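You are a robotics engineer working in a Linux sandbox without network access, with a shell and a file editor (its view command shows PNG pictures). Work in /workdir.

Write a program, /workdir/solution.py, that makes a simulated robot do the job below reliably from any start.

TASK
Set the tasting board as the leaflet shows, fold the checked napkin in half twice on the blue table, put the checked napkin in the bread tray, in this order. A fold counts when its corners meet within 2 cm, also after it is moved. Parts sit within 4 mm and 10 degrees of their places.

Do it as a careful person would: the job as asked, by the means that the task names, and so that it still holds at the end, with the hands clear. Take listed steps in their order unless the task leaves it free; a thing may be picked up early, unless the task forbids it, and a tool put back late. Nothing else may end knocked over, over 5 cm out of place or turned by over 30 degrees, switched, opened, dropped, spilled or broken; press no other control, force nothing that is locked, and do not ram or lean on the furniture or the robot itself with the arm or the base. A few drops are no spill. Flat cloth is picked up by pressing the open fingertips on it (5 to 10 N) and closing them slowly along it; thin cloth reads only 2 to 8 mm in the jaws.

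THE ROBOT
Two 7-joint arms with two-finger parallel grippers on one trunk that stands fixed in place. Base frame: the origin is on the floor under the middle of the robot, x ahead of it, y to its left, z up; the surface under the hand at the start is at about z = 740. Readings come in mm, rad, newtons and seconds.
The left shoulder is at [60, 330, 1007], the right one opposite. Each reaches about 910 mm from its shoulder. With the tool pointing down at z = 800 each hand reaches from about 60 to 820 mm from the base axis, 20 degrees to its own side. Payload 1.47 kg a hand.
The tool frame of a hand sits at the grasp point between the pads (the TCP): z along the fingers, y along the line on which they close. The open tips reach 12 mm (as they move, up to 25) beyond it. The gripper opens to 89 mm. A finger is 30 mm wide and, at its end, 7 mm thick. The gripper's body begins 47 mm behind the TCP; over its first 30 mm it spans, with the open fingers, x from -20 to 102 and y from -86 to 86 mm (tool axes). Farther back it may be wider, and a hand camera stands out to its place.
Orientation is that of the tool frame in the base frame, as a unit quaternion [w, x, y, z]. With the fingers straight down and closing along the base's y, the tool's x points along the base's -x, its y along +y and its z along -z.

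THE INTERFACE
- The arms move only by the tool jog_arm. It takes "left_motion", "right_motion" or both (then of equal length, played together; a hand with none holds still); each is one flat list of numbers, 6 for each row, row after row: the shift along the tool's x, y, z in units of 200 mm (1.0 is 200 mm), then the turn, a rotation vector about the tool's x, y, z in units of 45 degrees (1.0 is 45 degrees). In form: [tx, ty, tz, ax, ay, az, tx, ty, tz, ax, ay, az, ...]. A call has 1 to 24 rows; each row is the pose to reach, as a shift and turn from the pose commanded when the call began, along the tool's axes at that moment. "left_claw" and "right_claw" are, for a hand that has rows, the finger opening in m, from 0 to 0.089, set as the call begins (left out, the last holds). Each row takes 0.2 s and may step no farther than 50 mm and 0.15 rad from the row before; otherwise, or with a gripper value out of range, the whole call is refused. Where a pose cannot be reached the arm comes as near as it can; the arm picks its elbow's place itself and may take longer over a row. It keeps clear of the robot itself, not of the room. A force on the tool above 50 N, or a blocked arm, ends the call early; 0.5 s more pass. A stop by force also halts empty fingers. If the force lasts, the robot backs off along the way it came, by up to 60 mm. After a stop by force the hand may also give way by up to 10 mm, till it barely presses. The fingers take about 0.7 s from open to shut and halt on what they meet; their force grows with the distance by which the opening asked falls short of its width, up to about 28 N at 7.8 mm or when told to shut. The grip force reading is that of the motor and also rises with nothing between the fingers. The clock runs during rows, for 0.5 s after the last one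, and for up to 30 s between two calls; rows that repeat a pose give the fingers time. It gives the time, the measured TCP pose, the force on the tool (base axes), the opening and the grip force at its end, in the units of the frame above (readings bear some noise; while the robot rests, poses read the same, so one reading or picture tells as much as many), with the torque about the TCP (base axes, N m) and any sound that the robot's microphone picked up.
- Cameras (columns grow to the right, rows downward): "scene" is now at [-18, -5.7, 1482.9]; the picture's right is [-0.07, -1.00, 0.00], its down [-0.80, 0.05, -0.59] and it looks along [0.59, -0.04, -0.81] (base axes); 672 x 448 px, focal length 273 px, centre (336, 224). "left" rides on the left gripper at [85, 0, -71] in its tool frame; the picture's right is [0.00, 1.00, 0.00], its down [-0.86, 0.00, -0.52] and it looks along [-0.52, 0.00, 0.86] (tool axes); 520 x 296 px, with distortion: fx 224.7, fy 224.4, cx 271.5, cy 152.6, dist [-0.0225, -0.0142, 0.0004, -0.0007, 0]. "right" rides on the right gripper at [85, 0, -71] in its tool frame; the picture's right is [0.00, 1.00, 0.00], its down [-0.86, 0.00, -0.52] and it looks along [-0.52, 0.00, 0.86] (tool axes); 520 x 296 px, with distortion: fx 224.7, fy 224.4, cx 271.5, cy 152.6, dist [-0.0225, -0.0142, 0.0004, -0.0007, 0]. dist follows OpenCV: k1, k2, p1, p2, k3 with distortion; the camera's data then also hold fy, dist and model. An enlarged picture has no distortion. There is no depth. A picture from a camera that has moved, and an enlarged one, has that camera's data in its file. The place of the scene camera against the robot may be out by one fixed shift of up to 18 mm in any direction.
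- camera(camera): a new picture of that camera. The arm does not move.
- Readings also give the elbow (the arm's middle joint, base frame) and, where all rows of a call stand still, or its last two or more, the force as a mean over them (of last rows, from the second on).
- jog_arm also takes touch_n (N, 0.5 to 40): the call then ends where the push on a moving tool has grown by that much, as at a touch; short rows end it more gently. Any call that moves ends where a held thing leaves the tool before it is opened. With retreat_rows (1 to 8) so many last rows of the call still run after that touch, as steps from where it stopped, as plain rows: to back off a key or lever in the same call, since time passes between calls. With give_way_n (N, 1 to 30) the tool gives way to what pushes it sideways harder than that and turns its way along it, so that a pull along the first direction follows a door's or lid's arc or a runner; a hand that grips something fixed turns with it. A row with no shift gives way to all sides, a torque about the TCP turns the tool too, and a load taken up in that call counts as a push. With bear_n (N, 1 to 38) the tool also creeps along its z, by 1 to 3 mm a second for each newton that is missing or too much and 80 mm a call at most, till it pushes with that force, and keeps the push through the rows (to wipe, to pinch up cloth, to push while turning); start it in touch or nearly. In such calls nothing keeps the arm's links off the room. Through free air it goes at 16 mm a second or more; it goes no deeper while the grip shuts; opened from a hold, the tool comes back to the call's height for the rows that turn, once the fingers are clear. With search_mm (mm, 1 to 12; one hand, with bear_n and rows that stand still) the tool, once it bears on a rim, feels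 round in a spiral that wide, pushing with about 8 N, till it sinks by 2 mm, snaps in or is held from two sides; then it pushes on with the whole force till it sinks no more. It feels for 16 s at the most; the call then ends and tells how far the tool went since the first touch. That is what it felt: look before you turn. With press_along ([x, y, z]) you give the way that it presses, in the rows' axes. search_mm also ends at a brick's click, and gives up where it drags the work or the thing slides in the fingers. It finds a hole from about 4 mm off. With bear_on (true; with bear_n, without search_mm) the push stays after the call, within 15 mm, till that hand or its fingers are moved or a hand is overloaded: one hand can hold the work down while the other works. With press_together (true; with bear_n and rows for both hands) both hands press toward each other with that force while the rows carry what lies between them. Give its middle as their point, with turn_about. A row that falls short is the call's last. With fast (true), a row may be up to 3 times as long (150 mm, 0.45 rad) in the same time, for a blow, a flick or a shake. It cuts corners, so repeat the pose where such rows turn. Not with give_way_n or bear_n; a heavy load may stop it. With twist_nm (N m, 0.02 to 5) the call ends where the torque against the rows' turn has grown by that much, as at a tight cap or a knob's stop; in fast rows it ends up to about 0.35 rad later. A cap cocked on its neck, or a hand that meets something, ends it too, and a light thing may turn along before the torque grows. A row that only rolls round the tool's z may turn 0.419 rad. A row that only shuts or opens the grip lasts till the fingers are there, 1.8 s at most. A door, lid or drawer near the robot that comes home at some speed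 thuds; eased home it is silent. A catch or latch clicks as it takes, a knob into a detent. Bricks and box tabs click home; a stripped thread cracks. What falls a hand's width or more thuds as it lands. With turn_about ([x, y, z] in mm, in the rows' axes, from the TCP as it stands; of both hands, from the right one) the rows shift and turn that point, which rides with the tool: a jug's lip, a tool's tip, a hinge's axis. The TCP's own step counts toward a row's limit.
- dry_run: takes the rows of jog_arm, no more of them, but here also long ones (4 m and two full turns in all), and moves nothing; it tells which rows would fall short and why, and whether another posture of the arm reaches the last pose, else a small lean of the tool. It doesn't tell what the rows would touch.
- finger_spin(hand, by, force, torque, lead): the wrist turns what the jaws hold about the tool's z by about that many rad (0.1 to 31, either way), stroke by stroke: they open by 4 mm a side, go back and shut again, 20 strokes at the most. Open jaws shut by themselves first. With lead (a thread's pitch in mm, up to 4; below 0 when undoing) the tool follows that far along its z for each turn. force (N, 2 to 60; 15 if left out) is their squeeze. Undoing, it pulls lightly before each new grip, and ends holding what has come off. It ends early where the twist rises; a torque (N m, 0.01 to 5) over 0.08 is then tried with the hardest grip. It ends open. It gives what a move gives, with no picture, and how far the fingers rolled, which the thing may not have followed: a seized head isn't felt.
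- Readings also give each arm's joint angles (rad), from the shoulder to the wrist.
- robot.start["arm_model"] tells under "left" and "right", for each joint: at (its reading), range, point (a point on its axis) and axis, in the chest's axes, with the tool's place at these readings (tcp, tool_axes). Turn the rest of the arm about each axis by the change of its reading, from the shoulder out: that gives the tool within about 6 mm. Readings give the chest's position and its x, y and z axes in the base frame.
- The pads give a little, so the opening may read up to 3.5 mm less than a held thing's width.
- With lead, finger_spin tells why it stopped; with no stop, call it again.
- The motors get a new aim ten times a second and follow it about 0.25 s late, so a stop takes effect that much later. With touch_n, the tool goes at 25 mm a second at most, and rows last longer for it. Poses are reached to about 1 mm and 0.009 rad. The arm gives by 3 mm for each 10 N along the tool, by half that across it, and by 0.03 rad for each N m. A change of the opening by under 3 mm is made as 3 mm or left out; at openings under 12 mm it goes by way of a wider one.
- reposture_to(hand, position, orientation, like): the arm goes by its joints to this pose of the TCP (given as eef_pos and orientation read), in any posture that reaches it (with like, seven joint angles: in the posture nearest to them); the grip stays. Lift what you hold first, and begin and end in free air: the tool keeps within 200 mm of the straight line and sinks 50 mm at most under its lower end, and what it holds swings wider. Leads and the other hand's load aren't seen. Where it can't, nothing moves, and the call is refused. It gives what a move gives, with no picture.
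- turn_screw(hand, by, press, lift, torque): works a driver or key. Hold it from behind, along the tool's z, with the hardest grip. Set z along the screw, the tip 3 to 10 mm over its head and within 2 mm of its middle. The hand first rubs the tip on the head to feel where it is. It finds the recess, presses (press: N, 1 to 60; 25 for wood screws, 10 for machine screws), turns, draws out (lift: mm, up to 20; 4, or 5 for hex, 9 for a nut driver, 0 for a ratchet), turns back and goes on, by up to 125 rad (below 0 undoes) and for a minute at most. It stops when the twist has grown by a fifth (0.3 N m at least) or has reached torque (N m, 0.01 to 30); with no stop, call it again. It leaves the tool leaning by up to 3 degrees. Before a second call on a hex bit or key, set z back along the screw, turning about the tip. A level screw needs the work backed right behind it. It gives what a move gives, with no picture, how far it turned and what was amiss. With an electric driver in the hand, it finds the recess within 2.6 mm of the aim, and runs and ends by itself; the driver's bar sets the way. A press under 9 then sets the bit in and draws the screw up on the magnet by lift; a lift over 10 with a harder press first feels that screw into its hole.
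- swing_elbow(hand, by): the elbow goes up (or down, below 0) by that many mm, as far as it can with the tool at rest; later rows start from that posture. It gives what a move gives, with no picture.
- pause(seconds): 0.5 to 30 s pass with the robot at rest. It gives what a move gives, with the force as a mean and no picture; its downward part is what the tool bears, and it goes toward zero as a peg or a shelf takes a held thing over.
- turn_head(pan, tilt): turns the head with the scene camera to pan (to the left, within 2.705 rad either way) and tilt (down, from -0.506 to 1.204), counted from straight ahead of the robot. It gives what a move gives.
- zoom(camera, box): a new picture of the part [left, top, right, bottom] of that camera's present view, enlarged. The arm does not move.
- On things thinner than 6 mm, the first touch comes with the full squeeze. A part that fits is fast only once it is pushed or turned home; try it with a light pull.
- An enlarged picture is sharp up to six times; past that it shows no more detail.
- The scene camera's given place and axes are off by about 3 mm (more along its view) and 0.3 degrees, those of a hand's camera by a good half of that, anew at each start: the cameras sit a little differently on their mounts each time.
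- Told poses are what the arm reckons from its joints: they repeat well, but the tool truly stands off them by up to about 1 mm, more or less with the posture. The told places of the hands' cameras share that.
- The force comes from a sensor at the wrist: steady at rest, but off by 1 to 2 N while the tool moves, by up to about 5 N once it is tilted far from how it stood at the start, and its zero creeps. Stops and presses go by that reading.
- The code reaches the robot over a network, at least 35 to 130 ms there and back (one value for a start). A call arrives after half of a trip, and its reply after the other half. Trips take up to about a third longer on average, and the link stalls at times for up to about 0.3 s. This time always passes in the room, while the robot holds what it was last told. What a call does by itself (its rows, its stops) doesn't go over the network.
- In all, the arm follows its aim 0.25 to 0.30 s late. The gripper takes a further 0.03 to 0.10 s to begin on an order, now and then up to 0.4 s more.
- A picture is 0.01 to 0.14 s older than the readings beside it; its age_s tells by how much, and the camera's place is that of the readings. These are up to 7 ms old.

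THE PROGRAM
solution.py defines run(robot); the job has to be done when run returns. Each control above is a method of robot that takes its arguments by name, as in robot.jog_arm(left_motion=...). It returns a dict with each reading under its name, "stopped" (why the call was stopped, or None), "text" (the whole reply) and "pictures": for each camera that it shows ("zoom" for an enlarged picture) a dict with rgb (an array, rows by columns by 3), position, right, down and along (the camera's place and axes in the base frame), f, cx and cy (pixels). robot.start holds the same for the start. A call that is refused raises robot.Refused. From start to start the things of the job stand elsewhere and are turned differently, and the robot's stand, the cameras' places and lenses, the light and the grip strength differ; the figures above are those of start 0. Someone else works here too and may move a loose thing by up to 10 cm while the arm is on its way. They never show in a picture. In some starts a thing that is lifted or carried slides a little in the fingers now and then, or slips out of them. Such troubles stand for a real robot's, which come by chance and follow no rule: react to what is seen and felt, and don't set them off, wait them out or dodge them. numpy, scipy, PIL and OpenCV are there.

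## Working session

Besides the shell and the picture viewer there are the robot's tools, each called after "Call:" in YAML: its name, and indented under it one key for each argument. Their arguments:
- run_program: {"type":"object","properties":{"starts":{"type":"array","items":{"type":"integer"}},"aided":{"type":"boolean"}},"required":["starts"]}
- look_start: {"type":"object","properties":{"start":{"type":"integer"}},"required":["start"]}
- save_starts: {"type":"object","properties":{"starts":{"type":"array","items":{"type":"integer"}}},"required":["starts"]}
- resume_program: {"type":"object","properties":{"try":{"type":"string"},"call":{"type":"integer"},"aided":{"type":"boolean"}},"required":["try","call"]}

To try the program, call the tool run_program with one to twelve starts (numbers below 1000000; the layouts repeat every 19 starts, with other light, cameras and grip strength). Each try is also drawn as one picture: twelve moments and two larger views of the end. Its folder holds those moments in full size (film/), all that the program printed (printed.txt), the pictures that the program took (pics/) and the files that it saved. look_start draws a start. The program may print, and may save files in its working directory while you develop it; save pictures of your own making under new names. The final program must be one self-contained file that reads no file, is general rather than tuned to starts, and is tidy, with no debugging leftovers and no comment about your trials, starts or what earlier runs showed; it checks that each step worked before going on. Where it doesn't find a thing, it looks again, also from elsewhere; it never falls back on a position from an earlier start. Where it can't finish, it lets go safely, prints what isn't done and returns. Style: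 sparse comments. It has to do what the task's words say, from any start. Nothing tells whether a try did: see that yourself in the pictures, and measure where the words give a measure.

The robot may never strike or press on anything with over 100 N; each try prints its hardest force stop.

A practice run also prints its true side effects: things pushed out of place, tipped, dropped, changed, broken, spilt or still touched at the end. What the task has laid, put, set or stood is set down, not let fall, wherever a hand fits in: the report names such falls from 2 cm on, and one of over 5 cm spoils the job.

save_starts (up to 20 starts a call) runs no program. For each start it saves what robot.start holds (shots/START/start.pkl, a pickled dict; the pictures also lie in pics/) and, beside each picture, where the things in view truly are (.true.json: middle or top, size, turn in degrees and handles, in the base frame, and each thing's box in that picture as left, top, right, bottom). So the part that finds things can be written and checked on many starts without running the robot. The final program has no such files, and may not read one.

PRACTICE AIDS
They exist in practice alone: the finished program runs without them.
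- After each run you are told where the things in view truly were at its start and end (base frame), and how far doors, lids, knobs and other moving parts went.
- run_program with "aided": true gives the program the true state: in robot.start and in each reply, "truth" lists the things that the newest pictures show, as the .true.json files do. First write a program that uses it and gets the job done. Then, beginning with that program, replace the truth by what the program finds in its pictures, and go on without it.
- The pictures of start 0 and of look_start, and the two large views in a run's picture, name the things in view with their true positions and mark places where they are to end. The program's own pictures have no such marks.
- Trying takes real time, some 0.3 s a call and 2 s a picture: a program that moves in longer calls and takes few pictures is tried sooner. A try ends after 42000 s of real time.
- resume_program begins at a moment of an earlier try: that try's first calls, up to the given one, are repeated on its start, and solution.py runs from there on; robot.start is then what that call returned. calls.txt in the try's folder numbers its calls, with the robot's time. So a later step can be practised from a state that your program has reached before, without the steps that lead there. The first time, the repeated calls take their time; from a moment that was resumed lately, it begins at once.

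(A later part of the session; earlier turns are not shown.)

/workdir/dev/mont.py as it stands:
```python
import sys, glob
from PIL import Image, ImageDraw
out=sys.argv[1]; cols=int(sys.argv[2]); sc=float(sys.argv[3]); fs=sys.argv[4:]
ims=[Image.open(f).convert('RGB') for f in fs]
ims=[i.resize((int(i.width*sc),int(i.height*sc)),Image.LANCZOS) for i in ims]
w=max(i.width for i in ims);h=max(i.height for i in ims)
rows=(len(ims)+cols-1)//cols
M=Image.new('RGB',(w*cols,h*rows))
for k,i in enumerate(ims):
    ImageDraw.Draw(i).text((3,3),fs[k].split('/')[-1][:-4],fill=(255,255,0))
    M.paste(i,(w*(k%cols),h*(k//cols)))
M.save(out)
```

```bash
cd /workdir && cat src/core.py
```

```text
"""Set the tasting board, fold the napkin in half twice and put it in the bread tray.

Lengths are in mm and angles in rad, in the base frame.
"""
import contextlib
import itertools
import math

import cv2
import numpy as np
from scipy import ndimage, sparse
from scipy.sparse.csgraph import dijkstra
from scipy.spatial import KDTree
from scipy.spatial.transform import Rotation

PI = math.pi
X, Y, UP = np.eye(3)
HANDS = L, R = "left", "right"
TABLE = 740.0
OPEN = 89.0  # the widest opening
SHUT = 24.6  # how far the shut fingertips stand beyond the TCP
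SHOULDERS = {"left": np.array([60.0, 330.0, 1007.0]), "right": np.array([60.0, -330.0, 1007.0])}
ELBOW_OUT = [-0.25, -0.55, -0.6, 2.48, -0.33, 1.15]


class Failed(Exception):
    """A step that could not be done."""


# ---------------------------------------------------------------- geometry

def unit(v):
    v = np.array(v, float)
    return v / np.linalg.norm(v)


def heading(angle):
    return np.array([math.cos(angle), math.sin(angle), 0.0])


def bearing(v):
    return math.atan2(v[1], v[0])


def at_height(p, z):
    return np.array([p[0], p[1], z], float)


def apart(p, q):
    return np.linalg.norm(np.asarray(p)[..., :2] - np.asarray(q)[..., :2], axis=-1)


def wrap(angle, near=0.0, period=2 * PI):
    return near + (angle - near + period / 2) % period - period / 2


def pose(p, yaw, lean=(0.0, 0.0)):
    """Tool pose: place, turn about the vertical and the way in which the fingertips swing.

    At yaw 0 the jaws close along y and the hand's camera is on the robot's side.
    """
    return np.array([p[0], p[1], p[2], yaw, lean[0], lean[1]], float)


def shifted(P, offset):
    return P + np.r_[offset, np.zeros(6 - len(offset))]


def axes(P):
    tilt = Rotation.from_rotvec([P[5], -P[4], 0.0])
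    return (tilt * Rotation.from_rotvec([0.0, 0.0, P[3]])).as_matrix() @ np.diag([-1.0, 1.0, -1.0])


def tip_reach(opening):
    """How far the fingertips stand beyond the TCP."""
    return float(np.interp(opening, [0, 10, 20, 30, 40, 50, 60, 70, 89],
                           [SHUT, 25.2, 25.3, 25.0, 24.3, 23.2, 21.4, 19.0, 12.5]))


def middle_yaw(p):
    """The yaw in the middle of the right wrist's range at p."""
    return PI + 0.2 + bearing(p[:3] - SHOULDERS["right"])


def wrist_yaw(yaw, p):
    return wrap(yaw, middle_yaw(p))


def within_reach(hand, p, yaw, below=0.0, lean=np.zeros(3)):
    """The pose with the point `below` the TCP at p, leaning farther outward as the reach demands."""
    out = unit(at_height(p - SHOULDERS[hand], 0))
    for more in span(0, 0.4, 0.005):
        P, outward = pose(p, yaw, lean + more * out), lean @ out + more
        down = axes(P)[:, 2]
        wrist = p - (below + 247) * down - 76 * (out * math.cos(outward) + UP * math.sin(outward))
        if np.linalg.norm(wrist - SHOULDERS[hand]) < 632:
            break
    return shifted(P, -below * down)


def fingertips_at(p, yaw, opening, lean=(0.0, 0.0)):
    """The pose that puts the lowest edge of the fingertips at p."""
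    P = pose(p, yaw, lean)
    tool = axes(P)
    corner = -13 * np.sign(tool[2, 0]) if abs(tool[2, 0]) > 0.03 else 0.0
    return shifted(P, -tool @ [corner, 0, tip_reach(opening)])


# ---------------------------------------------------------------- pictures

class View:
    """A picture with its camera's place, corrected by `shift`."""

    def __init__(self, picture, shift=0.0, camera=None):
        self.camera = camera
        self.rgb = np.asarray(picture["rgb"], np.float32)
        self.eye = np.array(picture["position"], float) + shift
        self.axes = np.array([picture[k] for k in ("right", "down", "along")], float)
        self.focus = np.array([picture["f"], picture.get("fy") or picture["f"]], float)
        self.centre = np.array([picture["cx"], picture["cy"]], float)
        self.dist = picture.get("dist")

    def project(self, points):
        d = (np.asarray(points, float) - self.eye) @ self.axes.T
        x, y = np.moveaxis(d[..., :2] / np.maximum(d[..., 2:], 1e-3), -1, 0)
        if self.dist is not None:
            k1, k2, p1, p2, k3 = self.dist
            r2 = np.minimum(x * x + y * y, 2.5)
            k = 1 + r2 * (k1 + r2 * (k2 + r2 * k3))
            x, y = (x * k + 2 * p1 * x * y + p2 * (r2 + 2 * x * x),
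                    y * k + p1 * (r2 + 2 * y * y) + 2 * p2 * x * y)
        return np.stack([x, y], -1) * self.focus + self.centre

    def at_height(self, p, z):
        """The point at height z that is seen in the same direction as p."""
        return self.eye + (p - self.eye) * (z - self.eye[2]) / (p[..., 2:] - self.eye[2])

    def sees(self, points, margin=1.0):
        uv = self.project(points)
        return np.all((uv >= margin) & (uv <= np.array(self.rgb.shape[1::-1]) - margin), -1)

    def sample(self, points, image=None):
        """What the picture shows at a two-dimensional array of points; zero outside it."""
        uv = np.clip(self.project(points) - 0.5, -9, 9999).astype(np.float32)
        return cv2.remap(self.rgb if image is None else image, uv[..., 0], uv[..., 1], cv2.INTER_LINEAR)


def grid(origin, u, us, v, vs):
    """Points origin + u * us[i] + v * vs[j], indexed [i, j]."""
    return origin + np.asarray(us)[:, None, None] * u + np.asarray(vs)[None, :, None] * v


def span(low, high, step=1.0):
    return np.arange(low, high + step / 2, step)


def peak(values):
    """Fractional index of the largest value."""
    i = int(np.argmax(values))
    if 0 < i < len(values) - 1:
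        a, b, c = values[i - 1:i + 2]
        if a - 2 * b + c < 0:
            return i + 0.5 * (a - c) / (a - 2 * b + c)
    return float(i)


def robust_solve(A, b, scale):
    """Least squares that discounts rows which are off by more than `scale`."""
    w = np.ones(len(b))
    for s in scale * np.array([8, 4, 2, 1, 1, 1]):
        x = np.linalg.lstsq(A * w[:, None], b * w, rcond=None)[0]
        w = 1 / (1 + ((A @ x - b) / s) ** 2)
    return x, np.abs(A @ x - b) < scale


def channels(rgb):
    return np.moveaxis(rgb + 3, -1, 0)


def fingertip_shift(view, pictures):
    """Error of a hand camera's told place, from the outline of the open pads; all in tool axes."""
    half, tip = OPEN / 2, tip_reach(OPEN)
    marks = []
    for s in (-1, 1):
        marks += [([x, s * half, tip], -s * Y, X) for x in span(-10, 10, 2)]
        marks += [([-15, s * half, tip - z], -X, UP) for z in span(6, 26, 2)]
        marks += [([14.1, s * (half + y), tip - 0.9], unit(X + UP), Y) for y in span(2.5, 5.5, 0.5)]
    points, outward, along = (np.array(m) for m in zip(*marks))
    normals = np.array([unit(n) for n in np.cross(along, points - view.eye)])
    slant, steps = -(normals * outward).sum(1), span(-14, 14, 0.1)
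    colours = np.log([view.sample(points[:, None] + steps[:, None] * outward[:, None], rgb) + 8 for rgb in pictures])
    edge = np.sqrt(np.linalg.norm(ndimage.gaussian_filter1d(colours, 4, axis=2, order=1), axis=3)).mean(0)
    shifts = np.array(list(itertools.product(span(-8, 8, 0.5), span(-6, 6, 0.5), span(-11, 11, 0.5))))
    places = np.clip(np.round(10 * (shifts @ normals.T / slant + 14)), 0, len(steps) - 1).astype(int)
    best = places[np.argmax(np.minimum(edge, 0.2)[np.arange(len(marks)), places].sum(1))]
    found = np.array([peak(e * (np.abs(steps - steps[i]) < 1.2)) for e, i in zip(edge, best)]) / 10 - 14
    shift, good = robust_solve(normals, found * slant, 0.25)
    return shift, good.mean()


def colour_gain(rgb):
    """Channel gains that take out a camera's colour cast, with the blue table as the reference."""
    smooth = cv2.GaussianBlur(np.asarray(rgb, np.float32), (0, 0), 1.5)
    blueness = np.log((smooth[..., 2] + 20) / (smooth[..., 0] + 20))
    table = np.median(smooth[blueness > np.percentile(blueness, 97) - 0.12], 0)
    return np.array([40, 52, 72], np.float32) / np.maximum(table, 5)


# ---------------------------------------------------------------- the robot

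class Arms:
    """Moves the hands by poses in the base frame and takes calibrated pictures."""

    def __init__(self, robot):
        self.robot = robot
        self.last = robot.start
        self.yaw = {h: PI + s * self.last[h + "_joint angles"][6] for h, s in zip(HANDS, (1, -1))}
        self.lens = {c: self.last["pictures"][c] for c in HANDS + ("scene",)}
        self.gain = {c: colour_gain(p["rgb"]) for c, p in self.lens.items()}
        self.shift = {c: np.zeros(3) for c in self.lens}
        self.asked = {h: self.width(h) for h in HANDS}
        self.mount, self.open_jaws, self.sightings = {}, {}, []
        for h in HANDS:
            view, tool = View(self.lens[h]), self.tool(h)
            self.mount[h] = ((view.eye - self.tcp(h)) @ tool, view.axes @ tool)
            self.open_jaws[h] = [view.rgb]

    def tcp(self, hand):
        return np.array(self.last[hand + "_eef_pos"], float)

    def tool(self, hand):
        w, x, y, z = self.last[hand + "_orientation"]
        return Rotation.from_quat([x, y, z, w]).as_matrix()

    def width(self, hand):
        return self.last[hand + "_width"]

    def holds(self, hand):
        return self.width(hand) > self.asked[hand] + (3 if self.asked[hand] else 1)

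    def force(self, hand):
        return np.array(self.last[hand + "_wrist_force"], float)

    def torque(self, hand):
        return np.array(self.last[hand + "_ft_torque"], float) * 1000

    def pose(self, hand):
        tool = self.tool(hand)
        down = tool[:, 2]
        lean = down[:2] * math.acos(np.clip(-down[2], -1, 1)) / max(math.hypot(*down[:2]), 1e-9)
        upright = Rotation.from_rotvec([-lean[1], lean[0], 0]).apply(-tool[:, 0])
        self.yaw[hand] = wrap(bearing(upright), self.yaw[hand])
        return pose(self.tcp(hand), self.yaw[hand], lean)

    def rows(self, hand, path):
        tcp, tool = self.tcp(hand), self.tool(hand)
        rows = [np.r_[(P[:3] - tcp) @ tool / 200, Rotation.from_matrix(tool.T @ axes(P)).as_rotvec() / (PI / 4)]
                for P in path]
        return [float(v) for v in np.ravel(rows)]

    def play(self, paths, claws=None, retries=2, **options):
        """Runs equally long paths, a pose for each row. Returns why they were stopped, or None."""
        call = dict(options)
        for h, path in paths.items():
            call[h + "_motion"] = self.rows(h, path[:24])
            if claws and h in claws:
                call[h + "_claw"], self.asked[h] = claws[h] / 1000, claws[h]
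        self.last = self.robot.jog_arm(**call)
        off = np.array([[(np.linalg.norm(self.tcp(h) - P[:3]), 50 * np.linalg.norm(self.tool(h) - axes(P)))
                         for P in path[:24]] for h, path in paths.items()]).max(0)
        reached = off[-1].max() < 12
        done = len(off) if reached else np.argmin(off.sum(1))
        for h, path in paths.items():
            self.yaw[h] = path[min(done, len(off) - 1)][3]
        if self.last["stopped"]:
            if not options:
                raise Failed(f"an arm was stopped: {self.last['stopped']}")
            return self.last["stopped"]
        if not (reached or options or retries):
            raise Failed("an arm does not reach its goal")
        rest = {h: path[24 if options else done:] for h, path in paths.items()}
        return self.play(rest, claws, retries - (not reached), **options) if all(rest.values()) else None

    def follow(self, routes, claws=None, step=40.0, rest=0, **options):
        """Takes the hands together through their waypoints, then waits for `rest` rows."""
        now = {h: self.pose(h) for h in routes}
        paths = {h: [] for h in routes}
        for goals in zip(*routes.values()):
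            change = {h: g - now[h] for h, g in zip(routes, goals)}
            count = max(math.ceil(max(np.linalg.norm(c[:3]) / step, (abs(c[3]) + np.linalg.norm(c[4:])) / 0.13, 1))
                        for c in change.values())
            for h, c in change.items():
                paths[h] += [now[h] + c * i / count for i in range(1, count + 1)]
                now[h] = now[h] + c
        return self.play({h: p + p[-1:] * rest for h, p in paths.items()}, claws, **options)

    def move(self, goals, claws=None, **options):
        return self.follow({h: [g] for h, g in goals.items()}, claws, **options)

    def shift_by(self, hands, offset, claws=None, **options):
        return self.move({h: shifted(self.pose(h), offset) for h in hands}, claws, **options)

    def grip(self, claws, rest=3):
        self.shift_by(claws, [0, 0, 0], claws, rest=rest)

    def touch_down(self, goals):
        """Lowers the hands, one after the other, till the fingertips touch."""
        self.move({h: shifted(P, 11 * UP) for h, P in goals.items()})
        for h, P in goals.items():
            if not self.move({h: shifted(P, -10 * UP)}, touch_n=2.5):
                raise Failed("no surface under the fingertips")

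    def park(self, hands=HANDS, yaws=None):
        """Takes the hands up and to the sides, out of the scene camera's way."""
        routes = {}
        for h in hands:
            now = self.pose(h)
            aside = pose([260, 600 if h == L else -600, 960], (yaws or {}).get(h, PI))
            routes[h] = [pose(at_height(now, max(now[2], 900)), now[3]), aside]
        with contextlib.suppress(Failed):
            self.follow(routes)
        for h, (_, aside) in routes.items():
            if abs(self.last[h + "_joint angles"][0] - ELBOW_OUT[0]) > 0.3 or apart(self.tcp(h), aside) > 12:
                roll = (aside[3] - PI) * (1 if h == L else -1) - 0.64
                with contextlib.suppress(self.robot.Refused):
                    self.last = self.robot.reposture_to(
                        hand=h, position=aside[:3].tolist(), like=ELBOW_OUT + [float(roll)],
                        orientation=np.roll(Rotation.from_matrix(axes(aside)).as_quat(), 1).tolist())
            if apart(self.tcp(h), aside) > 12:
                raise Failed(f"the {h} arm does not get out of the way")
            self.yaw[h] = aside[3]

    def look(self, camera, around=None, radius=0.0, tiles=1):
        """A picture; if `around` is given, enlarged to what lies within `radius` of those points."""
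        guess = View(self.lens[camera], self.shift[camera])
        if camera in HANDS:
            place, turn = self.mount[camera]
            guess.eye = self.tcp(camera) + self.tool(camera) @ (place + self.shift[camera])
            guess.axes = turn @ self.tool(camera).T
        if around is None:
            picture = self.robot.camera(camera=camera)["pictures"][camera]
        else:
            square = np.reshape(around, (-1, 1, 3)) + radius * np.array([X + Y, X - Y, Y - X, -X - Y])
            size = np.array(guess.rgb.shape[1::-1])
            uv = np.clip(guess.project(square).reshape(-1, 2), 0, size)
            share = np.clip((np.ptp(uv, axis=0) / size).max(), 1 / 6, 1) / tiles
            grain = math.gcd(*size) if tiles > 1 else size[0]
            tile = np.round(size * math.ceil(share * grain) / grain)
            first = np.clip((uv.min(0) + uv.max(0) - tile * tiles) // 2, 0, size - tile * tiles)
            boxes = [[np.r_[first + tile * [i, j], first + tile * [i + 1, j + 1]].astype(int).tolist()
                      for i in range(tiles)] for j in range(tiles)]
            parts = [[self.robot.zoom(camera=camera, box=b)["pictures"]["zoom"] for b in row] for row in boxes]
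            picture = dict(parts[0][0], rgb=np.vstack([np.hstack([p["rgb"] for p in row]) for row in parts]))
        shift = self.tool(camera) @ self.shift[camera] if camera in HANDS else self.shift[camera]
        view = View(picture, shift, camera)
        view.rgb *= self.gain[camera]
        return view

    def find(self, finder, hand, ys, view=None):
        """What `finder` makes of the scene camera's picture or, failing that, of the hand's from high up at `ys`."""
        try:
            return finder(view or self.look("scene"))
        except Failed:
            for y in ys:
                self.move({hand: pose([500, y + 150, 1130], 1.5 * PI)}, {hand: OPEN}, rest=2)
                try:
                    with contextlib.suppress(Failed):
                        return finder(self.look(hand))
                finally:
                    self.park([hand])
            raise

    def calibrate_hand(self, hand):
        """Ties a hand's camera to its fingertips, by this and all earlier pictures of the wide open jaws."""
        self.open_jaws[hand].append(self.look(hand).rgb)
        view = View(self.lens[hand])
        view.eye, view.axes = self.mount[hand]
        shift, share = fingertip_shift(view, self.open_jaws[hand])
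        if share > 0.4:
            self.shift[hand] = shift

    def calibrate_scene(self, view, seen, true):
        """Corrects the scene camera's place by all the points that a hand's camera has measured too."""
        if view.camera != "scene":
            return
        self.sightings += [(np.eye(3) - np.outer(*[unit(s - view.eye)] * 2), t) for s, t in zip(seen, true)]
        A = np.vstack([across for across, _ in self.sightings] + [0.03 * np.eye(3)])
        b = np.concatenate([across @ (p - view.eye) for across, p in self.sightings] + [np.zeros(3)])
        self.shift["scene"] = view.eye + robust_solve(A, b, 1.5)[0] - self.lens["scene"]["position"]
```

```bash
cd /workdir && P=runs/195_start272/pics; ls $P | grep png | awk -F_ '$1>200 && $1<350' | tr '\n' ' '; python dev/mont.py /tmp/m.png 4 0.62 $P/250_right.png $P/260_zoom.png $P/359_right.png $P/364_zoom.png $P/366_zoom.png $P/370_zoom.png $P/399_zoom.png $P/416_right.png $P/420_zoom.png $P/422_zoom.png $P/427_zoom.png $P/459_zoom.png $P/476_right.png $P/481_zoom.png $P/487_zoom.png $P/532_zoom.png $P/554_zoom.png $P/558_zoom.png $P/566_zoom.png $P/583_zoom.png; grep -v jog_arm runs/195_start272/calls.txt | awk '$1>200 && $1<360' | tr '\n' ';'
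```

```text
202_right.png 209_zoom.png 222_zoom.png 226_zoom.png 227_zoom.png 228_zoom.png 229_zoom.png 234_zoom.png 236_zoom.png 250_right.png 260_zoom.png 348_zoom.png 349_zoom.png 201 274.7 s zoom;203 275.9 s zoom;215 302.0 s camera;224 313.0 s zoom;306 412.6 s reposture_to;307 412.7 s zoom;308 412.9 s zoom;309 413.0 s zoom;310 413.1 s zoom;315 421.2 s zoom;318 426.4 s camera;322 430.9 s zoom;324 434.3 s zoom;328 439.5 s zoom;355 488.7 s zoom;359 495.3 s reposture_to;
```

View /tmp/m.png

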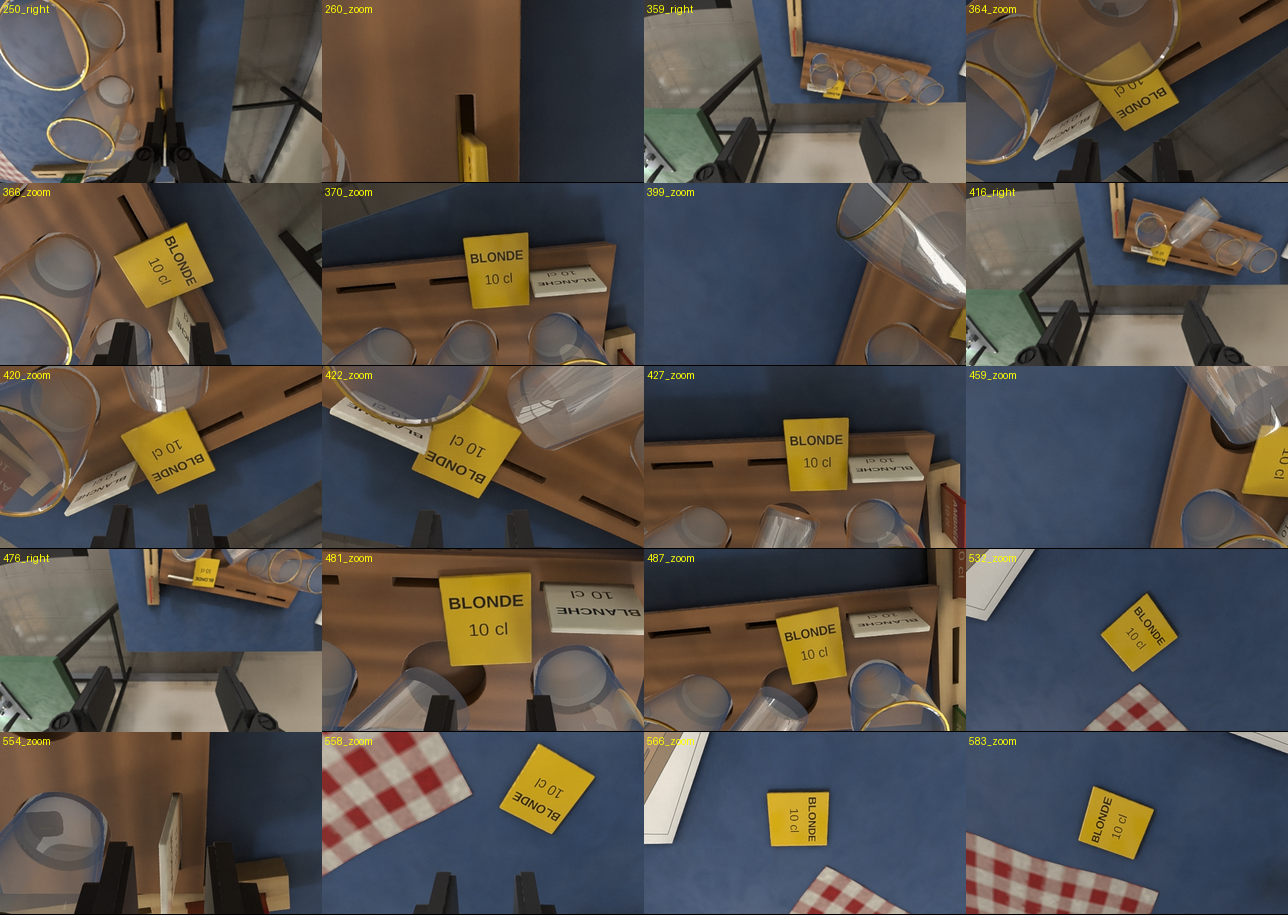

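```bash
cd /workdir && cat mkf.sh dev/logged.py dev/m_card.py dev/m_log.py dev/off.py; sed -n '185,310p' runs/195_start272/calls.txt | grep -v jog_arm | tr '\n' ';'
```

```text
#!/bin/bash
cd /workdir; ./mk.sh src/core.py src/cloth.py src/sight.py src/board.py src/napkin.py src/main.py "$@"


class Logged:
    def __init__(s, robot):
        s.r = robot; s.f = open('log.txt', 'w'); s.n = 0; s.start = robot.start; s.Refused = robot.Refused
    def __getattr__(s, k):
        fn = getattr(s.r, k)
        def call(**a):
            import sys
            fr = sys._getframe(1); names = []
            while fr and len(names) < 4 and fr.f_code.co_name != 'run':
                if fr.f_code.co_name not in ('play', 'follow', 'move', 'shift_by', '<lambda>', 'attempt', '<listcomp>', '<dictcomp>'): names.append(fr.f_code.co_name)
                fr = fr.f_back
            r = fn(**a); s.n += 1
            t = f"{s.n} {k[:6]} {'<'.join(names)}"
            for h in ('left', 'right'):
                if h + '_motion' in a and h + '_eef_pos' in r:
                    t += f" | {h[0]} {np.round(r[h+'_eef_pos'],1).tolist()} F{np.round(r[h+'_wrist_force'],1).tolist()} w{r[h+'_width']}"
            if r.get('stopped'): t += ' STOP ' + r['stopped'][:70]
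            s.f.write(t + '\n'); s.f.flush()
            return r
        return call


_ff=fit_flat_card
def fit_flat_card(v,f,c):
    r=_ff(v,f,c); print('face',f.mean(0)[:2].round(),len(f),r and round(math.degrees(r[1]))); return r
def resumed_arms(robot):
    arms=Arms(Logged(Resumed(robot)))
    arms.yaw[R]=wrist_yaw(arms.pose(R)[3],arms.tcp(R))
    rise(arms); arms.move({R:pose([470,-420,1030],PI)},{R:89},rest=3)
    for c in ('scene',R): arms.gain[c]=colour_gain(robot.camera(camera=c)['pictures'][c]['rgb'])
    arms.calibrate_hand(R); return arms
def run(robot):
    arms=resumed_arms(robot)
    arms.park([R],{R:1.5*PI}); t=truth(robot,'beer tasting board')
    board=Board(at_height(t['centre'],BOARD_TOP),math.radians(t['yaw']))
    seen=Survey(arms,board); arms.calibrate_scene(seen.view,seen.board.wells+seen.board.slots,board.wells+board.slots)
    k=int(open('/tmp/card_k').read())
    try: attempt(arms, lambda failures: place_card(arms, Survey(arms,board), k, failures), 2); arms.park([R]); print('DONE')
    except Failed as e: print('FAILED',e)


_run=run
def run(robot): _run(Logged(robot))
import sys,json,glob,math,numpy as np,cv2
sys.path.insert(0,'/workdir/dev')
def use(*fs):
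    g=sys._getframe(1).f_globals
    for f in fs: exec(compile(open(f'/workdir/src/{f}.py').read(),f,'exec'),g)
    globals().update({k:v for k,v in g.items() if k[0]!='_'})
def pic(f):
    j=json.load(open(f[:-4]+'.json')); j['rgb']=cv2.imread(f)[...,::-1].copy(); return j
def zooms(run): return sorted(glob.glob(f'/workdir/runs/{run}/pics/*zoom.png'))
def view(f,cam,shift=0.0):
    v=View(pic(f),shift); v.rgb*=colour_gain(pic(f.rsplit('/',1)[0]+f'/000_{cam}.png')['rgb']); return v
def show(ims,cols=None,name='m'):
    ims=[np.clip(i,0,255).astype(np.uint8) for i in ims]; ims=[np.dstack([i]*3) if i.ndim==2 else i for i in ims]
    cols=cols or len(ims); h=max(i.shape[0] for i in ims); w=max(i.shape[1] for i in ims); M=np.zeros((h*-(-len(ims)//cols),w*cols,3),np.uint8)
    for k,i in enumerate(ims): M[h*(k//cols):h*(k//cols)+i.shape[0],w*(k%cols):w*(k%cols)+i.shape[1]]=i
    cv2.imwrite(f'/workdir/pics/{name}.png',M[...,::-1])
MOUNT=np.array([[0,1,0],[-0.857,0,-0.516],[-0.516,0,0.857]])
def tool_of(v): 
    u,_,w=np.linalg.svd(v.axes.T@MOUNT); return u@w
def hand_view(f,shift):
    v=view(f,'right'); R=tool_of(v); tcp=v.eye-R@[85,0,-71]; v.eye=v.eye+R@shift; return v,tcp,R
def mosaics(run):
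    Z=[f for f in zooms(run) if pic(f)['position'][2]>1400]; out=[]; i=0
    while i+3<len(Z):
        P=[pic(f) for f in Z[i:i+4]]
        if len({p['f'] for p in P})==1 and abs(P[0]['cx']-P[1]['cx']-672)<3:
            v=View(dict(P[0],rgb=np.vstack([np.hstack([P[0]['rgb'],P[1]['rgb']]),np.hstack([P[2]['rgb'],P[3]['rgb']])]))); v.rgb*=colour_gain(pic(f'/workdir/runs/{run}/pics/000_scene.png')['rgb']); v.name=Z[i][-12:-9]; out.append(v); i+=4
        else: i+=1
    return out
class Fake:
    def __init__(s,v): s.v=v
    def park(s,*a,**k): pass
    def look(s,*a,**k): return s.v
    def find(s,f,h,y,v=None): return f(v or s.v)
def call_pics(run):
    """call number -> picture file"""
    out={}; Z=iter(sorted(f for f in glob.glob(f'/workdir/runs/{run}/pics/*.png') if '/000_' not in f))
    for l in open(f'/workdir/runs/{run}/log.txt'):
        w=l.split()
        if w[1] in('zoom','camera'): out[int(w[0])]=(next(Z),w[2])
    return out
def draw_board(v,b,col=(0,255,0),im=None,sc=1):
    im=np.ascontiguousarray(np.clip(cv2.resize(v.rgb,None,fx=sc,fy=sc),0,255).astype(np.uint8)) if im is None else im
    P=[w+23.5*heading(a) for w in b.wells for a in span(0,6.2,.3)]+[s+u*b.along for s in b.slots for u in(-23,0,23)]
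    P+=[b.centre+u*b.along+s*54*b.front for u in span(-148,148,18.5) for s in(-1,1)]+[b.centre+s*148*b.along+u*b.front for u in span(-54,54,12) for s in(-1,1)]
    for p in v.project(np.array(P)): cv2.circle(im,tuple(int(x) for x in np.clip(p*sc,-99,9999)),1,col,-1)
    return im
def cal(run,hand='right',n=9):
    C=call_pics(run); f0=f'/workdir/runs/{run}/pics/000_{hand}.png'; v=view(f0,hand); T=tool_of(v); v.eye=np.array([85.,0,-71]); v.axes=v.axes@T
    fs=[f0]+[f for f,w in C.values() if ('calibrate' in w or 'middle_line' in w) and f.endswith(hand+'.png')][:2 if hand=='right' else 1]
    return fingertip_shift(v,[view(f,hand).rgb for f in fs[:n]])
190 258.9 s zoom;192 264.1 s reposture_to;193 264.2 s zoom;194 264.4 s zoom;195 264.5 s zoom;196 264.6 s zoom;201 274.7 s zoom;203 275.9 s zoom;215 302.0 s camera;224 313.0 s zoom;306 412.6 s reposture_to;307 412.7 s zoom;308 412.9 s zoom;309 413.0 s zoom;310 413.1 s zoom;
```

```bash
cd /workdir && cat src/sight.py
```

```text
# ---------------------------------------------------------------- seeing the board and its parts

BOARD_SIZE, BOARD_TOP, SEAT = (296.0, 108.0), 762.0, 749.0
PLACES = (-108.0, -36.0, 36.0, 108.0)
RIM_RADIUS, RIM_HEIGHT = 24.8, 86.3
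CARD_WIDTH, CARD_HEIGHT, RACK_SEAT = 44.0, 50.0, 745.0
WIDE = 78.0
# the cards in the leaflet's order, each with the mix of log colours that brings it out
CARDS = {"white": (0, 0.3, 0.7), "yellow": (0.3, 1, -0.8), "red": (1, -1, 0), "green": (-0.75, 1, -0.25)}


def is_table(rgb):
    r, g, b = channels(rgb)
    return (b > 1.3 * r) & (b > 1.15 * g)


def is_wood(rgb):
    r, g, b = channels(rgb)
    return (r > 1.3 * b) & (g > 1.08 * b) & (r < 2.2 * g)


def blobs(mask, least):
    labels = ndimage.label(mask)[0]
    return [labels == i for i in 1 + np.flatnonzero(np.bincount(labels.ravel())[1:] > least)]


def hull(mask):
    filled = np.zeros(mask.shape, np.uint8)
    if mask.any():
        cv2.fillConvexPoly(filled, cv2.convexHull(cv2.findNonZero(mask.astype(np.uint8))), 1)
    return filled > 0


def table_top(rgb):
    """The table with all that stands on it, in a picture from above."""
    blue = ndimage.binary_opening(is_table(rgb), iterations=2)
    return hull(np.any([np.zeros_like(blue)] + blobs(blue, blue.sum() / 20), 0))


def has_colour(rgb, colour):
    r, g, b = channels(rgb)
    if colour == "white":
        return (r < 1.14 * g) & (b > 0.79 * g) & (b < 1.12 * g) & (g > 72)
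    if colour == "yellow":
        return (b < 0.47 * g) & (r > g) & (r < 1.42 * g) & (g > 50)
    if colour == "red":
        return (r > 1.8 * g) & (r > 50)
    return (g > 1.1 * r) & (g > 1.2 * b)


def fit_edges(view, centre, angle, marks, reaches, play=0.5):
    """Shifts and turns a model till its marks lie on edges; also returns the normals of those that do.

    A mark is a point, its outward normal and the mix of log colours that rises across it.
    """
    points, normals, mixes = (np.array(m, float) for m in zip(*marks))
    for reach in reaches:
        turn = Rotation.from_rotvec(angle * UP)
        p, n, steps = turn.apply(points), turn.apply(normals), span(-reach, reach, 0.2)
        colours = np.log(view.sample(centre + p[:, None] + steps[:, None] * n[:, None]) + 6)
        rise = ndimage.gaussian_filter1d((colours * mixes[:, None]).sum(2), 3, axis=1, order=1)
        clear = (rise.max(1) > 0.015) & view.sees(centre + p, 4)
        if clear.sum() < 12:
            return centre, angle, n[:0]
        found = np.array([peak(r) for r in rise]) * 0.2 - reach
        change, good = robust_solve(np.c_[n[:, :2], np.cross(p, n)[:, 2]][clear], found[clear], play)
        centre, angle = centre + [*change[:2], 0], angle + change[2]
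    return centre, angle, n[clear][good]


def outline_marks(view, centre, angle, size):
    """Marks on the silhouette of a wooden block that stands on the table, its top's middle at `centre`."""
    marks = []
    for n, t, depth, length in ((X, Y, *size), (-X, Y, *size), (Y, X, *size[::-1]), (-Y, X, *size[::-1])):
        facing = (view.eye - centre) @ heading(angle + bearing(n)) > depth / 2
        edge = n * depth / 2 + facing * (TABLE - centre[2]) * UP
        marks += [(edge + s * t, n, [-0.5, 0, 0.5]) for s in span(24 - length / 2, length / 2 - 24, 6)]
    return marks


def find_block(view, size, top, name, least=0.55):
    """Middle and turn of the wooden block of that size on the blue table."""
    points = grid((top + TABLE) / 2 * UP, X, span(100, 1000, 4), Y, span(-850, 850, 4))
    rgb = view.sample(points)
    wood = (is_wood(rgb) & table_top(rgb)).astype(np.float32)
    table = is_table(rgb).astype(np.float32)
    offsets = grid(np.zeros(3), X, span(-220, 220, 4), Y, span(-220, 220, 4))
    best = (0.0, None, None)
    for angle in span(0, PI, PI / 45):
        out = np.max([np.abs(offsets @ heading(angle + a)) - s / 2 for a, s in zip((0, PI / 2), size)], 0)
        inside, band = (m.astype(np.float32) / m.sum() for m in (out < 0, (out > 6) & (out < 26)))
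        score = cv2.filter2D(wood, -1, inside - band) + 0.3 * cv2.filter2D(table, -1, band)
        if score.max() > best[0]:
            best = (score.max(), at_height(points.reshape(-1, 3)[score.argmax()], top), angle)
    if best[0] < least:
        raise Failed(f"the {name} is not in sight")
    return best[1:]


class Board:
    """The tasting board: `along` runs from the first place to the last, `front` to the slots."""

    def __init__(self, centre, angle):
        self.centre, self.angle = centre, angle
        self.along, self.front = heading(angle), heading(angle - PI / 2)
        self.wells = [centre + u * self.along - 16 * self.front for u in PLACES]
        self.slots = [centre + u * self.along + 40 * self.front for u in PLACES]

    def distance(self, p):
        """How far p is outside the board's outline."""
        return np.max([abs((p - self.centre) @ a) - s / 2 for a, s in zip((self.along, self.front), BOARD_SIZE)], 0)

    def fitted(self, view, radius=0, play=0.5):
        """The board set on its outline, wells and slots, from guesses within `radius` of this one.

        Also returns its support: the geometric mean of the numbers of marks that fix it along and across.
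        """
        dark = [1 / 3] * 3
        marks = outline_marks(view, self.centre, self.angle, BOARD_SIZE)
        for place in PLACES:
            marks += [([place, 16, 0] + 23.5 * heading(a), heading(a), dark) for a in span(0, 6.1, PI / 14)]
            marks += [([place + u, s * 2.25 - 40, 0], s * Y, dark) for u in span(-20, 20, 2.5) for s in (-1, 1)]
            marks += [([place + s * 23, v - 40, 0], s * X, dark) for v in span(-1.2, 1.2, 0.3) for s in (-1, 1)]
        steps, fits = span(-radius, radius, 10), []
        for guess in grid(self.centre, self.along, steps, self.front, steps).reshape(-1, 3):
            centre, angle, normals = fit_edges(view, guess, self.angle, marks, (9, 4, 2 + play), play)
            fits.append((Board(centre, angle), abs(np.linalg.det((normals.T @ normals)[:2, :2])) ** 0.5))
        return max(fits, key=lambda fit: fit[1])


def goldness(rgb):
    return np.log((rgb[..., 1] + 6) / (rgb[..., 2] + 6))


def find_rims(view, centre, radius):
    """Clearness and middle of the level gold rims at the height of `centre`, the clearest first."""
    steps = span(-radius - 30, radius + 30)
    points = grid(centre, X, steps, Y, steps)
    gold = cv2.GaussianBlur(goldness(view.sample(points)), (0, 0), 0.6)
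    score = np.zeros_like(gold)
    for a in span(0, 6.2, PI / 20):
        inner, on, outer = (np.roll(gold, -np.round((RIM_RADIUS + d) * heading(a)[:2]).astype(int), (0, 1))
                            for d in (-3.5, 0, 3.5))
        score += np.clip(on - np.maximum(inner, outer), -0.05, 0.1) / 4
    score = cv2.GaussianBlur(score, (0, 0), 0.5)[30:-30, 30:-30]
    points, rims = points[30:-30, 30:-30], []
    while score.max() > 0.25:
        rims.append((score.max(), points.reshape(-1, 3)[score.argmax()]))
        score[np.linalg.norm(points - rims[-1][1], axis=2) < 35] = 0
    return rims


def fit_rim(view, centre, reach, tolerance):
    """The middle of the rim near `centre`, or None. Its size tells if it is at another height."""
    height = centre[2]
    normals = np.array([heading(a) for a in span(0, 6.2, PI / 36)])
    for reach in (reach, 3.0, 2.0):
        steps = span(-reach - 3, reach + 3, 0.2)
        gold = goldness(view.sample(centre + (RIM_RADIUS + steps)[:, None] * normals[:, None]))
        ridge = -ndimage.gaussian_filter1d(gold, 5, axis=1, order=2)[:, 15:-15]
        clear = (ridge.max(1) > 0.001) & view.sees(centre + (RIM_RADIUS + reach) * normals, 4)
        if clear.sum() < 20:
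            return None
        found = np.array([peak(r) for r in ridge]) * 0.2 - reach
        change, good = robust_solve(np.c_[normals[:, :2], np.ones(len(found))][clear], found[clear], 0.5)
        centre = view.eye + (centre + [*change[:2], 0] - view.eye) * RIM_RADIUS / (RIM_RADIUS + change[2])
    if abs(centre[2] - height) < tolerance:
        centre = view.at_height(centre, height)
    return centre if good.sum() >= 24 else None


def standing_card(view, patch):
    """The middle and direction of the top edge of an upright card that covers these points of the table."""
    top = RACK_SEAT + CARD_HEIGHT
    middle = view.at_height(patch.mean(0), top - 17)
    upright = view.at_height(middle + 17 * UP, patch[0, 2]) - view.at_height(middle - 17 * UP, patch[0, 2])
    spread = 12 * np.cov(patch[:, :2].T) - np.outer(upright[:2], upright[:2])
    return at_height(middle, top), bearing(np.linalg.eigh(spread)[1][:, 1])


def stands_out(view, top, angle, colour):
    """Whether a narrow stripe of the card's colour, which sheen may have paled, runs through `top`."""
    rgb = np.median(view.sample(grid(top, heading(angle), span(-12, 12), heading(angle + PI / 2), [0, -8, 8])), 0)
    level, shades = np.log(rgb + 6) @ CARDS[colour], np.array([rgb[0], 2 * rgb[0] - rgb[0].min()])
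    return level[0] > level[1:].max() + 0.2 and has_colour(shades, colour).any()


def fit_card(view, top, angle, colour):
    """The middle and direction of a standing card's top edge, seen edge-on from above; or None."""
    def level(along, across):
        points = grid(top, heading(away), along, heading(away + PI / 2), across)
        return np.log(view.sample(points) + 6) @ CARDS[colour]

    away, fall = wrap(angle, bearing(top - view.eye), PI), -np.array(CARDS[colour])
    sides = [([u, s * 1.5, 0], s * Y, fall) for s in (-1, 1) for u in span(-16, 14, 2)]
    end = [([CARD_WIDTH / 2, v, 0], X, fall) for v in span(-0.8, 0.8, 0.2)]
    across = ndimage.gaussian_filter1d(level(span(-12, 8), span(-15, 15, 0.5)).mean(0), 2)
    top = top + (peak(across) / 2 - 15) * heading(away + PI / 2)
    top, away, _ = fit_edges(view, top, away, sides, (3,), 1.2)
    along = level(span(0, 45, 0.5), span(-0.5, 0.5, 0.5)).mean(1)
    top = top + (np.argmax(along < np.median(along[:16]) - 0.25) / 2 - CARD_WIDTH / 2) * heading(away)
    top, away, on_edges = fit_edges(view, top, away, sides + end, (2.5, 2), 1.2)
    return (top, wrap(away, angle, PI)) if len(on_edges) >= 24 and stands_out(view, top, away, colour) else None


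def card_face(view, near, colour):
    """The points of the table's level at which a picture shows the card's colour."""
    points = grid(at_height(near, TABLE + 3), X, span(-70, 70), Y, span(-70, 70))
    mask = ndimage.binary_opening(has_colour(view.sample(points), colour), iterations=2)
    patches = [points[m] for m in blobs(ndimage.binary_closing(mask, iterations=2), 300) if m.sum() < 4000]
    return min(patches, key=lambda p: apart(p.mean(0), near)) if patches else None


def fit_flat_card(view, face, colour):
    """The middle of a card that lies flat on the bare table and the way to its top, where the print is; or None."""
    fall = -np.array(CARDS[colour])
    marks = [([s * CARD_HEIGHT / 2, v, 0], s * X, fall) for s in (-1, 1) for v in span(-18, 18, 3)]
    marks += [([u, s * CARD_WIDTH / 2, 0], s * Y, fall) for s in (-1, 1) for u in span(-18, 18, 3)]
    turn = math.radians(cv2.minAreaRect(face[:, :2].astype(np.float32))[2])
    fits = [fit_edges(view, face.mean(0), turn + a, marks, (7, 3, 2)) for a in (0, PI / 2)]
    middle, angle, on_edges = max(fits, key=lambda fit: len(fit[2]))
    up, side = heading(angle), heading(angle + PI / 2)
    around = [grid(middle, a, span(-24, 24, 3), b, [-42, -32, 32, 42]) for a, b in ((up, side), (side, up))]
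    if len(on_edges) < 32 or min(is_table(view.sample(points)).mean() for points in around) < 0.8:
        return None
    face = np.log(view.sample(grid(middle, up, span(-21, 21, 0.5), side, span(-18, 18, 0.5))) + 6)
    ink = np.square(face - np.median(face, (0, 1))).sum((1, 2))
    return middle, angle + (PI if ink[:42].sum() > ink[43:].sum() else 0)


def wide_grips(view, face):
    """Places and yaws at which wide open jaws close on a fallen card and on nothing else, the best first."""
    middle = face.mean(0)
    points = grid(middle, X, span(-70, 70), Y, span(-70, 70))
    bare = is_table(view.sample(points)) | is_table(view.sample(points + 13 * UP)) | ~view.sees(points)
    other = ~bare & (KDTree(face).query(points)[0] > 3)
    other, grips = points[ndimage.binary_opening(other, iterations=2)], []
    for yaw, offset in itertools.product(np.arange(0, 2 * PI, PI / 36), span(-20, 20, 2)):
        p = middle + offset * heading(yaw)
        gaps = np.abs((other - p) @ np.c_[heading(yaw), heading(yaw + PI / 2)]) - [15, WIDE / 2 + 10]
        room = gaps.max(1).min(initial=3.5)
        if room > 2:
            grips.append((abs(offset) - 2 * room, p, yaw))
    return [grip[1:] for grip in sorted(grips, key=lambda grip: grip[0])]


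def stripe_end(view, p, along, mix, play):
    """The end of a level stripe of card thickness that runs back from near p, within `play` to the side."""
    across, us, vs = np.cross(UP, along), span(-16, 10, 0.2), span(-play - 2.6, play + 2.6, 0.2)
    level = np.log(view.sample(grid(p, along, us, across, vs)) + 20) @ mix
    rise = ndimage.gaussian_filter1d(level[10:45].mean(0), 2, order=1)
    side = 13 + peak(rise[5:-21] - rise[21:-5])
    fall = -ndimage.gaussian_filter1d(level[:, round(side) - 3:round(side) + 4].mean(1), 2, order=1)
    if fall.max() < 0.02:
        raise Failed("the card is not beside its slot")
    return p + (us[0] + 0.2 * peak(fall)) * along + (vs[0] + 0.2 * side) * across


def card_to_slot(view, foot, outward, board, k):
    """The shift and turn that take a card, which stands on the wood beside its slot, over that slot.

    Both are measured at their ends that face the camera; `outward` points that way along the card.
    """
    past_card = [(foot + d * outward - board.centre) @ board.along for d in span(25, 48, 0.5)]
    front = [([u, -BOARD_SIZE[1] / 2, 0], -Y, [-0.5, 0, 0.5]) for u in past_card if abs(u) < 146]
    board = Board(*fit_edges(view, board.centre, board.angle, front, (6, 2))[:2])
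    turn = wrap(board.angle - bearing(outward), 0, PI)
    along = heading(bearing(outward) + turn)
    card = stripe_end(view, foot + CARD_WIDTH / 2 * outward, outward, list(CARDS.values())[k], 3)
    slot = stripe_end(view, board.slots[k] + 23 * along, along, [-0.5, -0.5, 0], 0)
    return (slot - 23 * along) - (card - CARD_WIDTH / 2 * outward), turn


def find_board(view, before):
    """The board in a picture from afar; `before` is where it was last seen, or None."""
    centre, angle = find_block(view, BOARD_SIZE, BOARD_TOP, "board", 0.4)
    if before:
        guesses = [Board(centre, wrap(angle, before.angle, PI)), before]
    else:
        guesses = [Board(centre, angle), Board(centre, angle + PI)]
    board, support = max((guess.fitted(view, 10, 1.0) for guess in guesses), key=lambda fit: fit[1])
    if support < (25 if before else 45):  # glasses in the wells hide many of its edges
        raise Failed("the board is not in sight")
    return board


class Survey:
    """The right half of the table: the board, the glasses, the cards and the room between them."""

    def __init__(self, arms, board=None):
        arms.park([R], {R: 1.5 * PI})
        self.middle = middle = np.array([500.0, -360.0, TABLE])
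        self.view = view = arms.look("scene", [middle, middle + 100 * UP], 320, tiles=2)
        self.board = arms.find(lambda picture: find_board(picture, board), R, [middle[1]], view)
        self.points = grid(middle, X, span(-380, 380, 2), Y, span(-380, 380, 2))
        rgb = view.sample(self.points)
        self.bare = 2 * ndimage.distance_transform_edt(ndimage.binary_closing(is_table(rgb), iterations=2))
        self.table = table_top(rgb)
        napkin = Cloth(view, middle, 380, 2.0)
        self.free = ~(ndimage.binary_dilation(napkin.mask, iterations=4) & (napkin.area > 4000))
        paper = self.find_leaflet(rgb)
        self.leaflet = 2 * ndimage.distance_transform_edt(paper)
        self.free &= ~ndimage.binary_dilation(paper, iterations=3)
        self.rack = self.find_rack(rgb)
        self.glasses, self.cards = [], {}
        self.add(view)

    def through_glasses(self, view):
        sights = [view.at_height(self.points, z) for z in span(SEAT, SEAT + 90, 10)]
        return np.any([apart(points, well) < 31 for points in sights for well in self.board.wells], 0)

    def find_leaflet(self, rgb):
        behind = self.points[..., 0] > self.board.centre[0] - 60
        white = ndimage.binary_opening(has_colour(rgb, "white") & self.table & self.free & behind, iterations=2)
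        paper = white & largest(ndimage.binary_closing(white, iterations=5)) & ~self.through_glasses(self.view)
        return hull(ndimage.binary_opening(paper, iterations=2)) & (paper.sum() > 1000)

    def find_rack(self, rgb):
        """Points along the middle of the cards' rack."""
        points = self.view.at_height(self.points, TABLE + 10)
        wood = is_wood(rgb) & self.table & self.free & (self.board.distance(points) > 20)
        wood = ndimage.binary_opening(wood & ~has_colour(rgb, "yellow"), iterations=2)
        points = points[wood & largest(ndimage.binary_dilation(wood, iterations=15))]
        if len(points) < 200:
            raise Failed("the cards' rack is not in sight")
        middle, along = points.mean(0), heading(bearing(np.linalg.eigh(np.cov(points[:, :2].T))[1][:, 1]))
        return np.array([middle + u * along for u in span(*np.percentile((points - middle) @ along, [2, 98]), 10)])

    def add(self, view):
        """Notes the glasses and cards in a picture that are not known yet."""
        for _, rim in find_rims(view, self.middle + RIM_HEIGHT * UP, 380):
            raised = view.at_height(rim, SEAT + RIM_HEIGHT)
            rim = raised if self.board.distance(raised) < 0 else rim
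            if len(self.glasses) < 4 and all(apart(rim, g) > 40 for g in self.glasses):
                self.glasses.append(rim)
        rgb = view.sample(self.points)
        for colour in CARDS.keys() - self.cards.keys():
            mask = has_colour(rgb, colour) & self.free
            if colour == "white":
                mask &= ~self.through_glasses(view)
            mask = ndimage.binary_opening(ndimage.binary_closing(mask, iterations=2), iterations=2)
            patches = [m for m in blobs(mask, 60) if m.sum() < 900 and self.table[m].all()]
            in_rack = [m for m in patches if apart(self.rack, standing_card(view, self.points[m])[0]).min() < 15]
            if patches:
                patch = max(in_rack or patches, key=lambda m: np.sum(rgb[m].max(1) - 80 * (colour == "white")))
                top, angle = standing_card(view, self.points[patch])
                self.cards[colour] = top, bearing(self.rack[-1] - self.rack[0]) if in_rack else angle

    def lying_glasses(self, view):
        """The middle, and the bearing of the gold rim, of all that looks like a glass lying on the bare table."""
        rgb, glasses = view.sample(self.points), []
        r, _, b = channels(rgb)
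        grey = ndimage.binary_closing(~is_table(rgb) & (b > 0.9 * r) & (r > 45), iterations=3)
        grey = ndimage.binary_opening(grey & self.table & self.free & ~self.through_glasses(view), iterations=5)
        gold = np.minimum(goldness(rgb), ndimage.white_tophat(goldness(rgb), 5)) > 0.1
        points = view.at_height(self.points, TABLE + RIM_RADIUS)
        for patch in blobs(grey, 600):
            middle, rim = points[patch].mean(0), points[gold & ndimage.binary_dilation(patch, iterations=3)]
            variances, directions = np.linalg.eigh(np.cov(points[patch][:, :2].T))
            width, length = np.sqrt(12 * variances)
            if len(rim) > 10 and 35 < width < 65 and 70 < length < 140:
                glasses.append((middle, wrap(bearing(directions[:, 1]), bearing(np.median(rim, 0) - middle), PI)))
        return glasses

    def loose_glasses(self, filled):
        return [g for g in self.glasses if all(apart(g, self.board.wells[k]) > 35 for k in filled)]

    def search(self, arms, found):
        """Goes over the table with the hand's camera till `found` holds."""
        for x, y in ((350, -560), (350, -400), (350, -240), (620, -240), (620, -400), (620, -560)):
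            if found():
                return
            rise(arms)
            arms.move({R: within_reach(R, np.array([x, y, 990.0]), 1.5 * PI)}, {R: OPEN}, rest=2)
            self.add(arms.look(R))
        if not found():
            raise Failed("a glass or card is not in sight")

    def value(self, image, p):
        index = (np.asarray(p) - self.points[0, 0])[..., :2] / 2
        return ndimage.map_coordinates(image, np.moveaxis(np.atleast_2d(index), -1, 0), order=1, mode="nearest")
```

```bash
cd /workdir && P=runs/195_start272/pics; python dev/mont.py /tmp/m.png 3 0.9 $P/202_right.png $P/209_zoom.png $P/222_zoom.png $P/234_zoom.png $P/236_zoom.png $P/250_right.png $P/260_zoom.png; cat $P/260_zoom.json; echo; cat $P/209_zoom.json; sed -n '203,308p' runs/195_start272/calls.txt | awk '{printf "%s:%s ", $1,$2}'; ls runs/195_start272/film; cat mk.sh; grep -l "class Resumed" dev/*
```

```text
{"position": [575.4, -618.2, 902.6], "right": [-0.1281, -0.9918, -0.0021], "down": [-0.8488, 0.1085, 0.5174], "along": [-0.5129, 0.0681, -0.8557], "f": 1001.0, "cx": 288.8, "cy": 280.1, "age_s": 0.03}
{"position": [503.9, -608.5, 890.5], "right": [-0.1197, -0.9928, 0.0028], "down": [-0.8501, 0.104, 0.5162], "along": [-0.5128, 0.0593, -0.8565], "f": 957.1, "cx": 289.9, "cy": 242.4, "age_s": 0.04}203:275.9 204:277.0 205:278.1 206:279.2 207:280.3 208:282.1 209:284.0 210:285.2 211:290.7 212:296.2 213:300.8 214:301.9 215:302.0 216:303.2 217:304.2 218:305.3 219:306.4 220:307.4 221:309.1 222:311.2 223:312.9 224:313.0 225:313.9 226:315.0 227:316.0 228:317.1 229:318.2 230:319.4 231:321.1 232:321.9 233:323.0 234:324.1 235:325.1 236:326.2 237:327.4 238:329.1 239:329.9 240:331.0 241:332.1 242:333.2 243:334.2 244:335.4 245:337.1 246:337.9 247:339.0 248:340.1 249:341.2 250:342.2 251:343.4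 252:345.1 253:345.9 254:347.0 255:348.1 256:349.1 257:350.2 258:351.4 259:353.1 260:353.9 261:355.0 262:356.1 263:357.1 264:358.2 265:359.4 266:361.1 267:362.0 268:363.0 269:364.1 270:365.2 271:366.2 272:367.5 273:369.2 274:370.1 275:371.1 276:372.2 277:373.4 278:375.1 279:375.9 280:377.0 281:378.1 282:379.1 283:380.2 284:381.4 285:383.1 286:383.9 287:385.0 288:386.1 289:387.1 290:388.2 291:389.4 292:391.1 293:391.9 294:393.0 295:394.1 296:395.1 297:396.2 298:397.4 299:399.1 300:400.0 301:403.8 302:404.7 303:406.5 304:407.8 305:411.3 306:412.6 307:412.7 308:412.9 00_0s.png
01_36s.png
02_58s.png
03_94s.png
04_136s.png
05_194s.png
06_247s.png
07_348s.png
08_478s.png
09_622s.png
10_690s.png
11_796s.png
#!/bin/bash
cd /workdir; cat "$@" > solution.py; rm -f /tmp/variant_*; python3 -m py_compile solution.py
dev/common.py
dev/resumed.pygrep: dev/old: Is a directory
```

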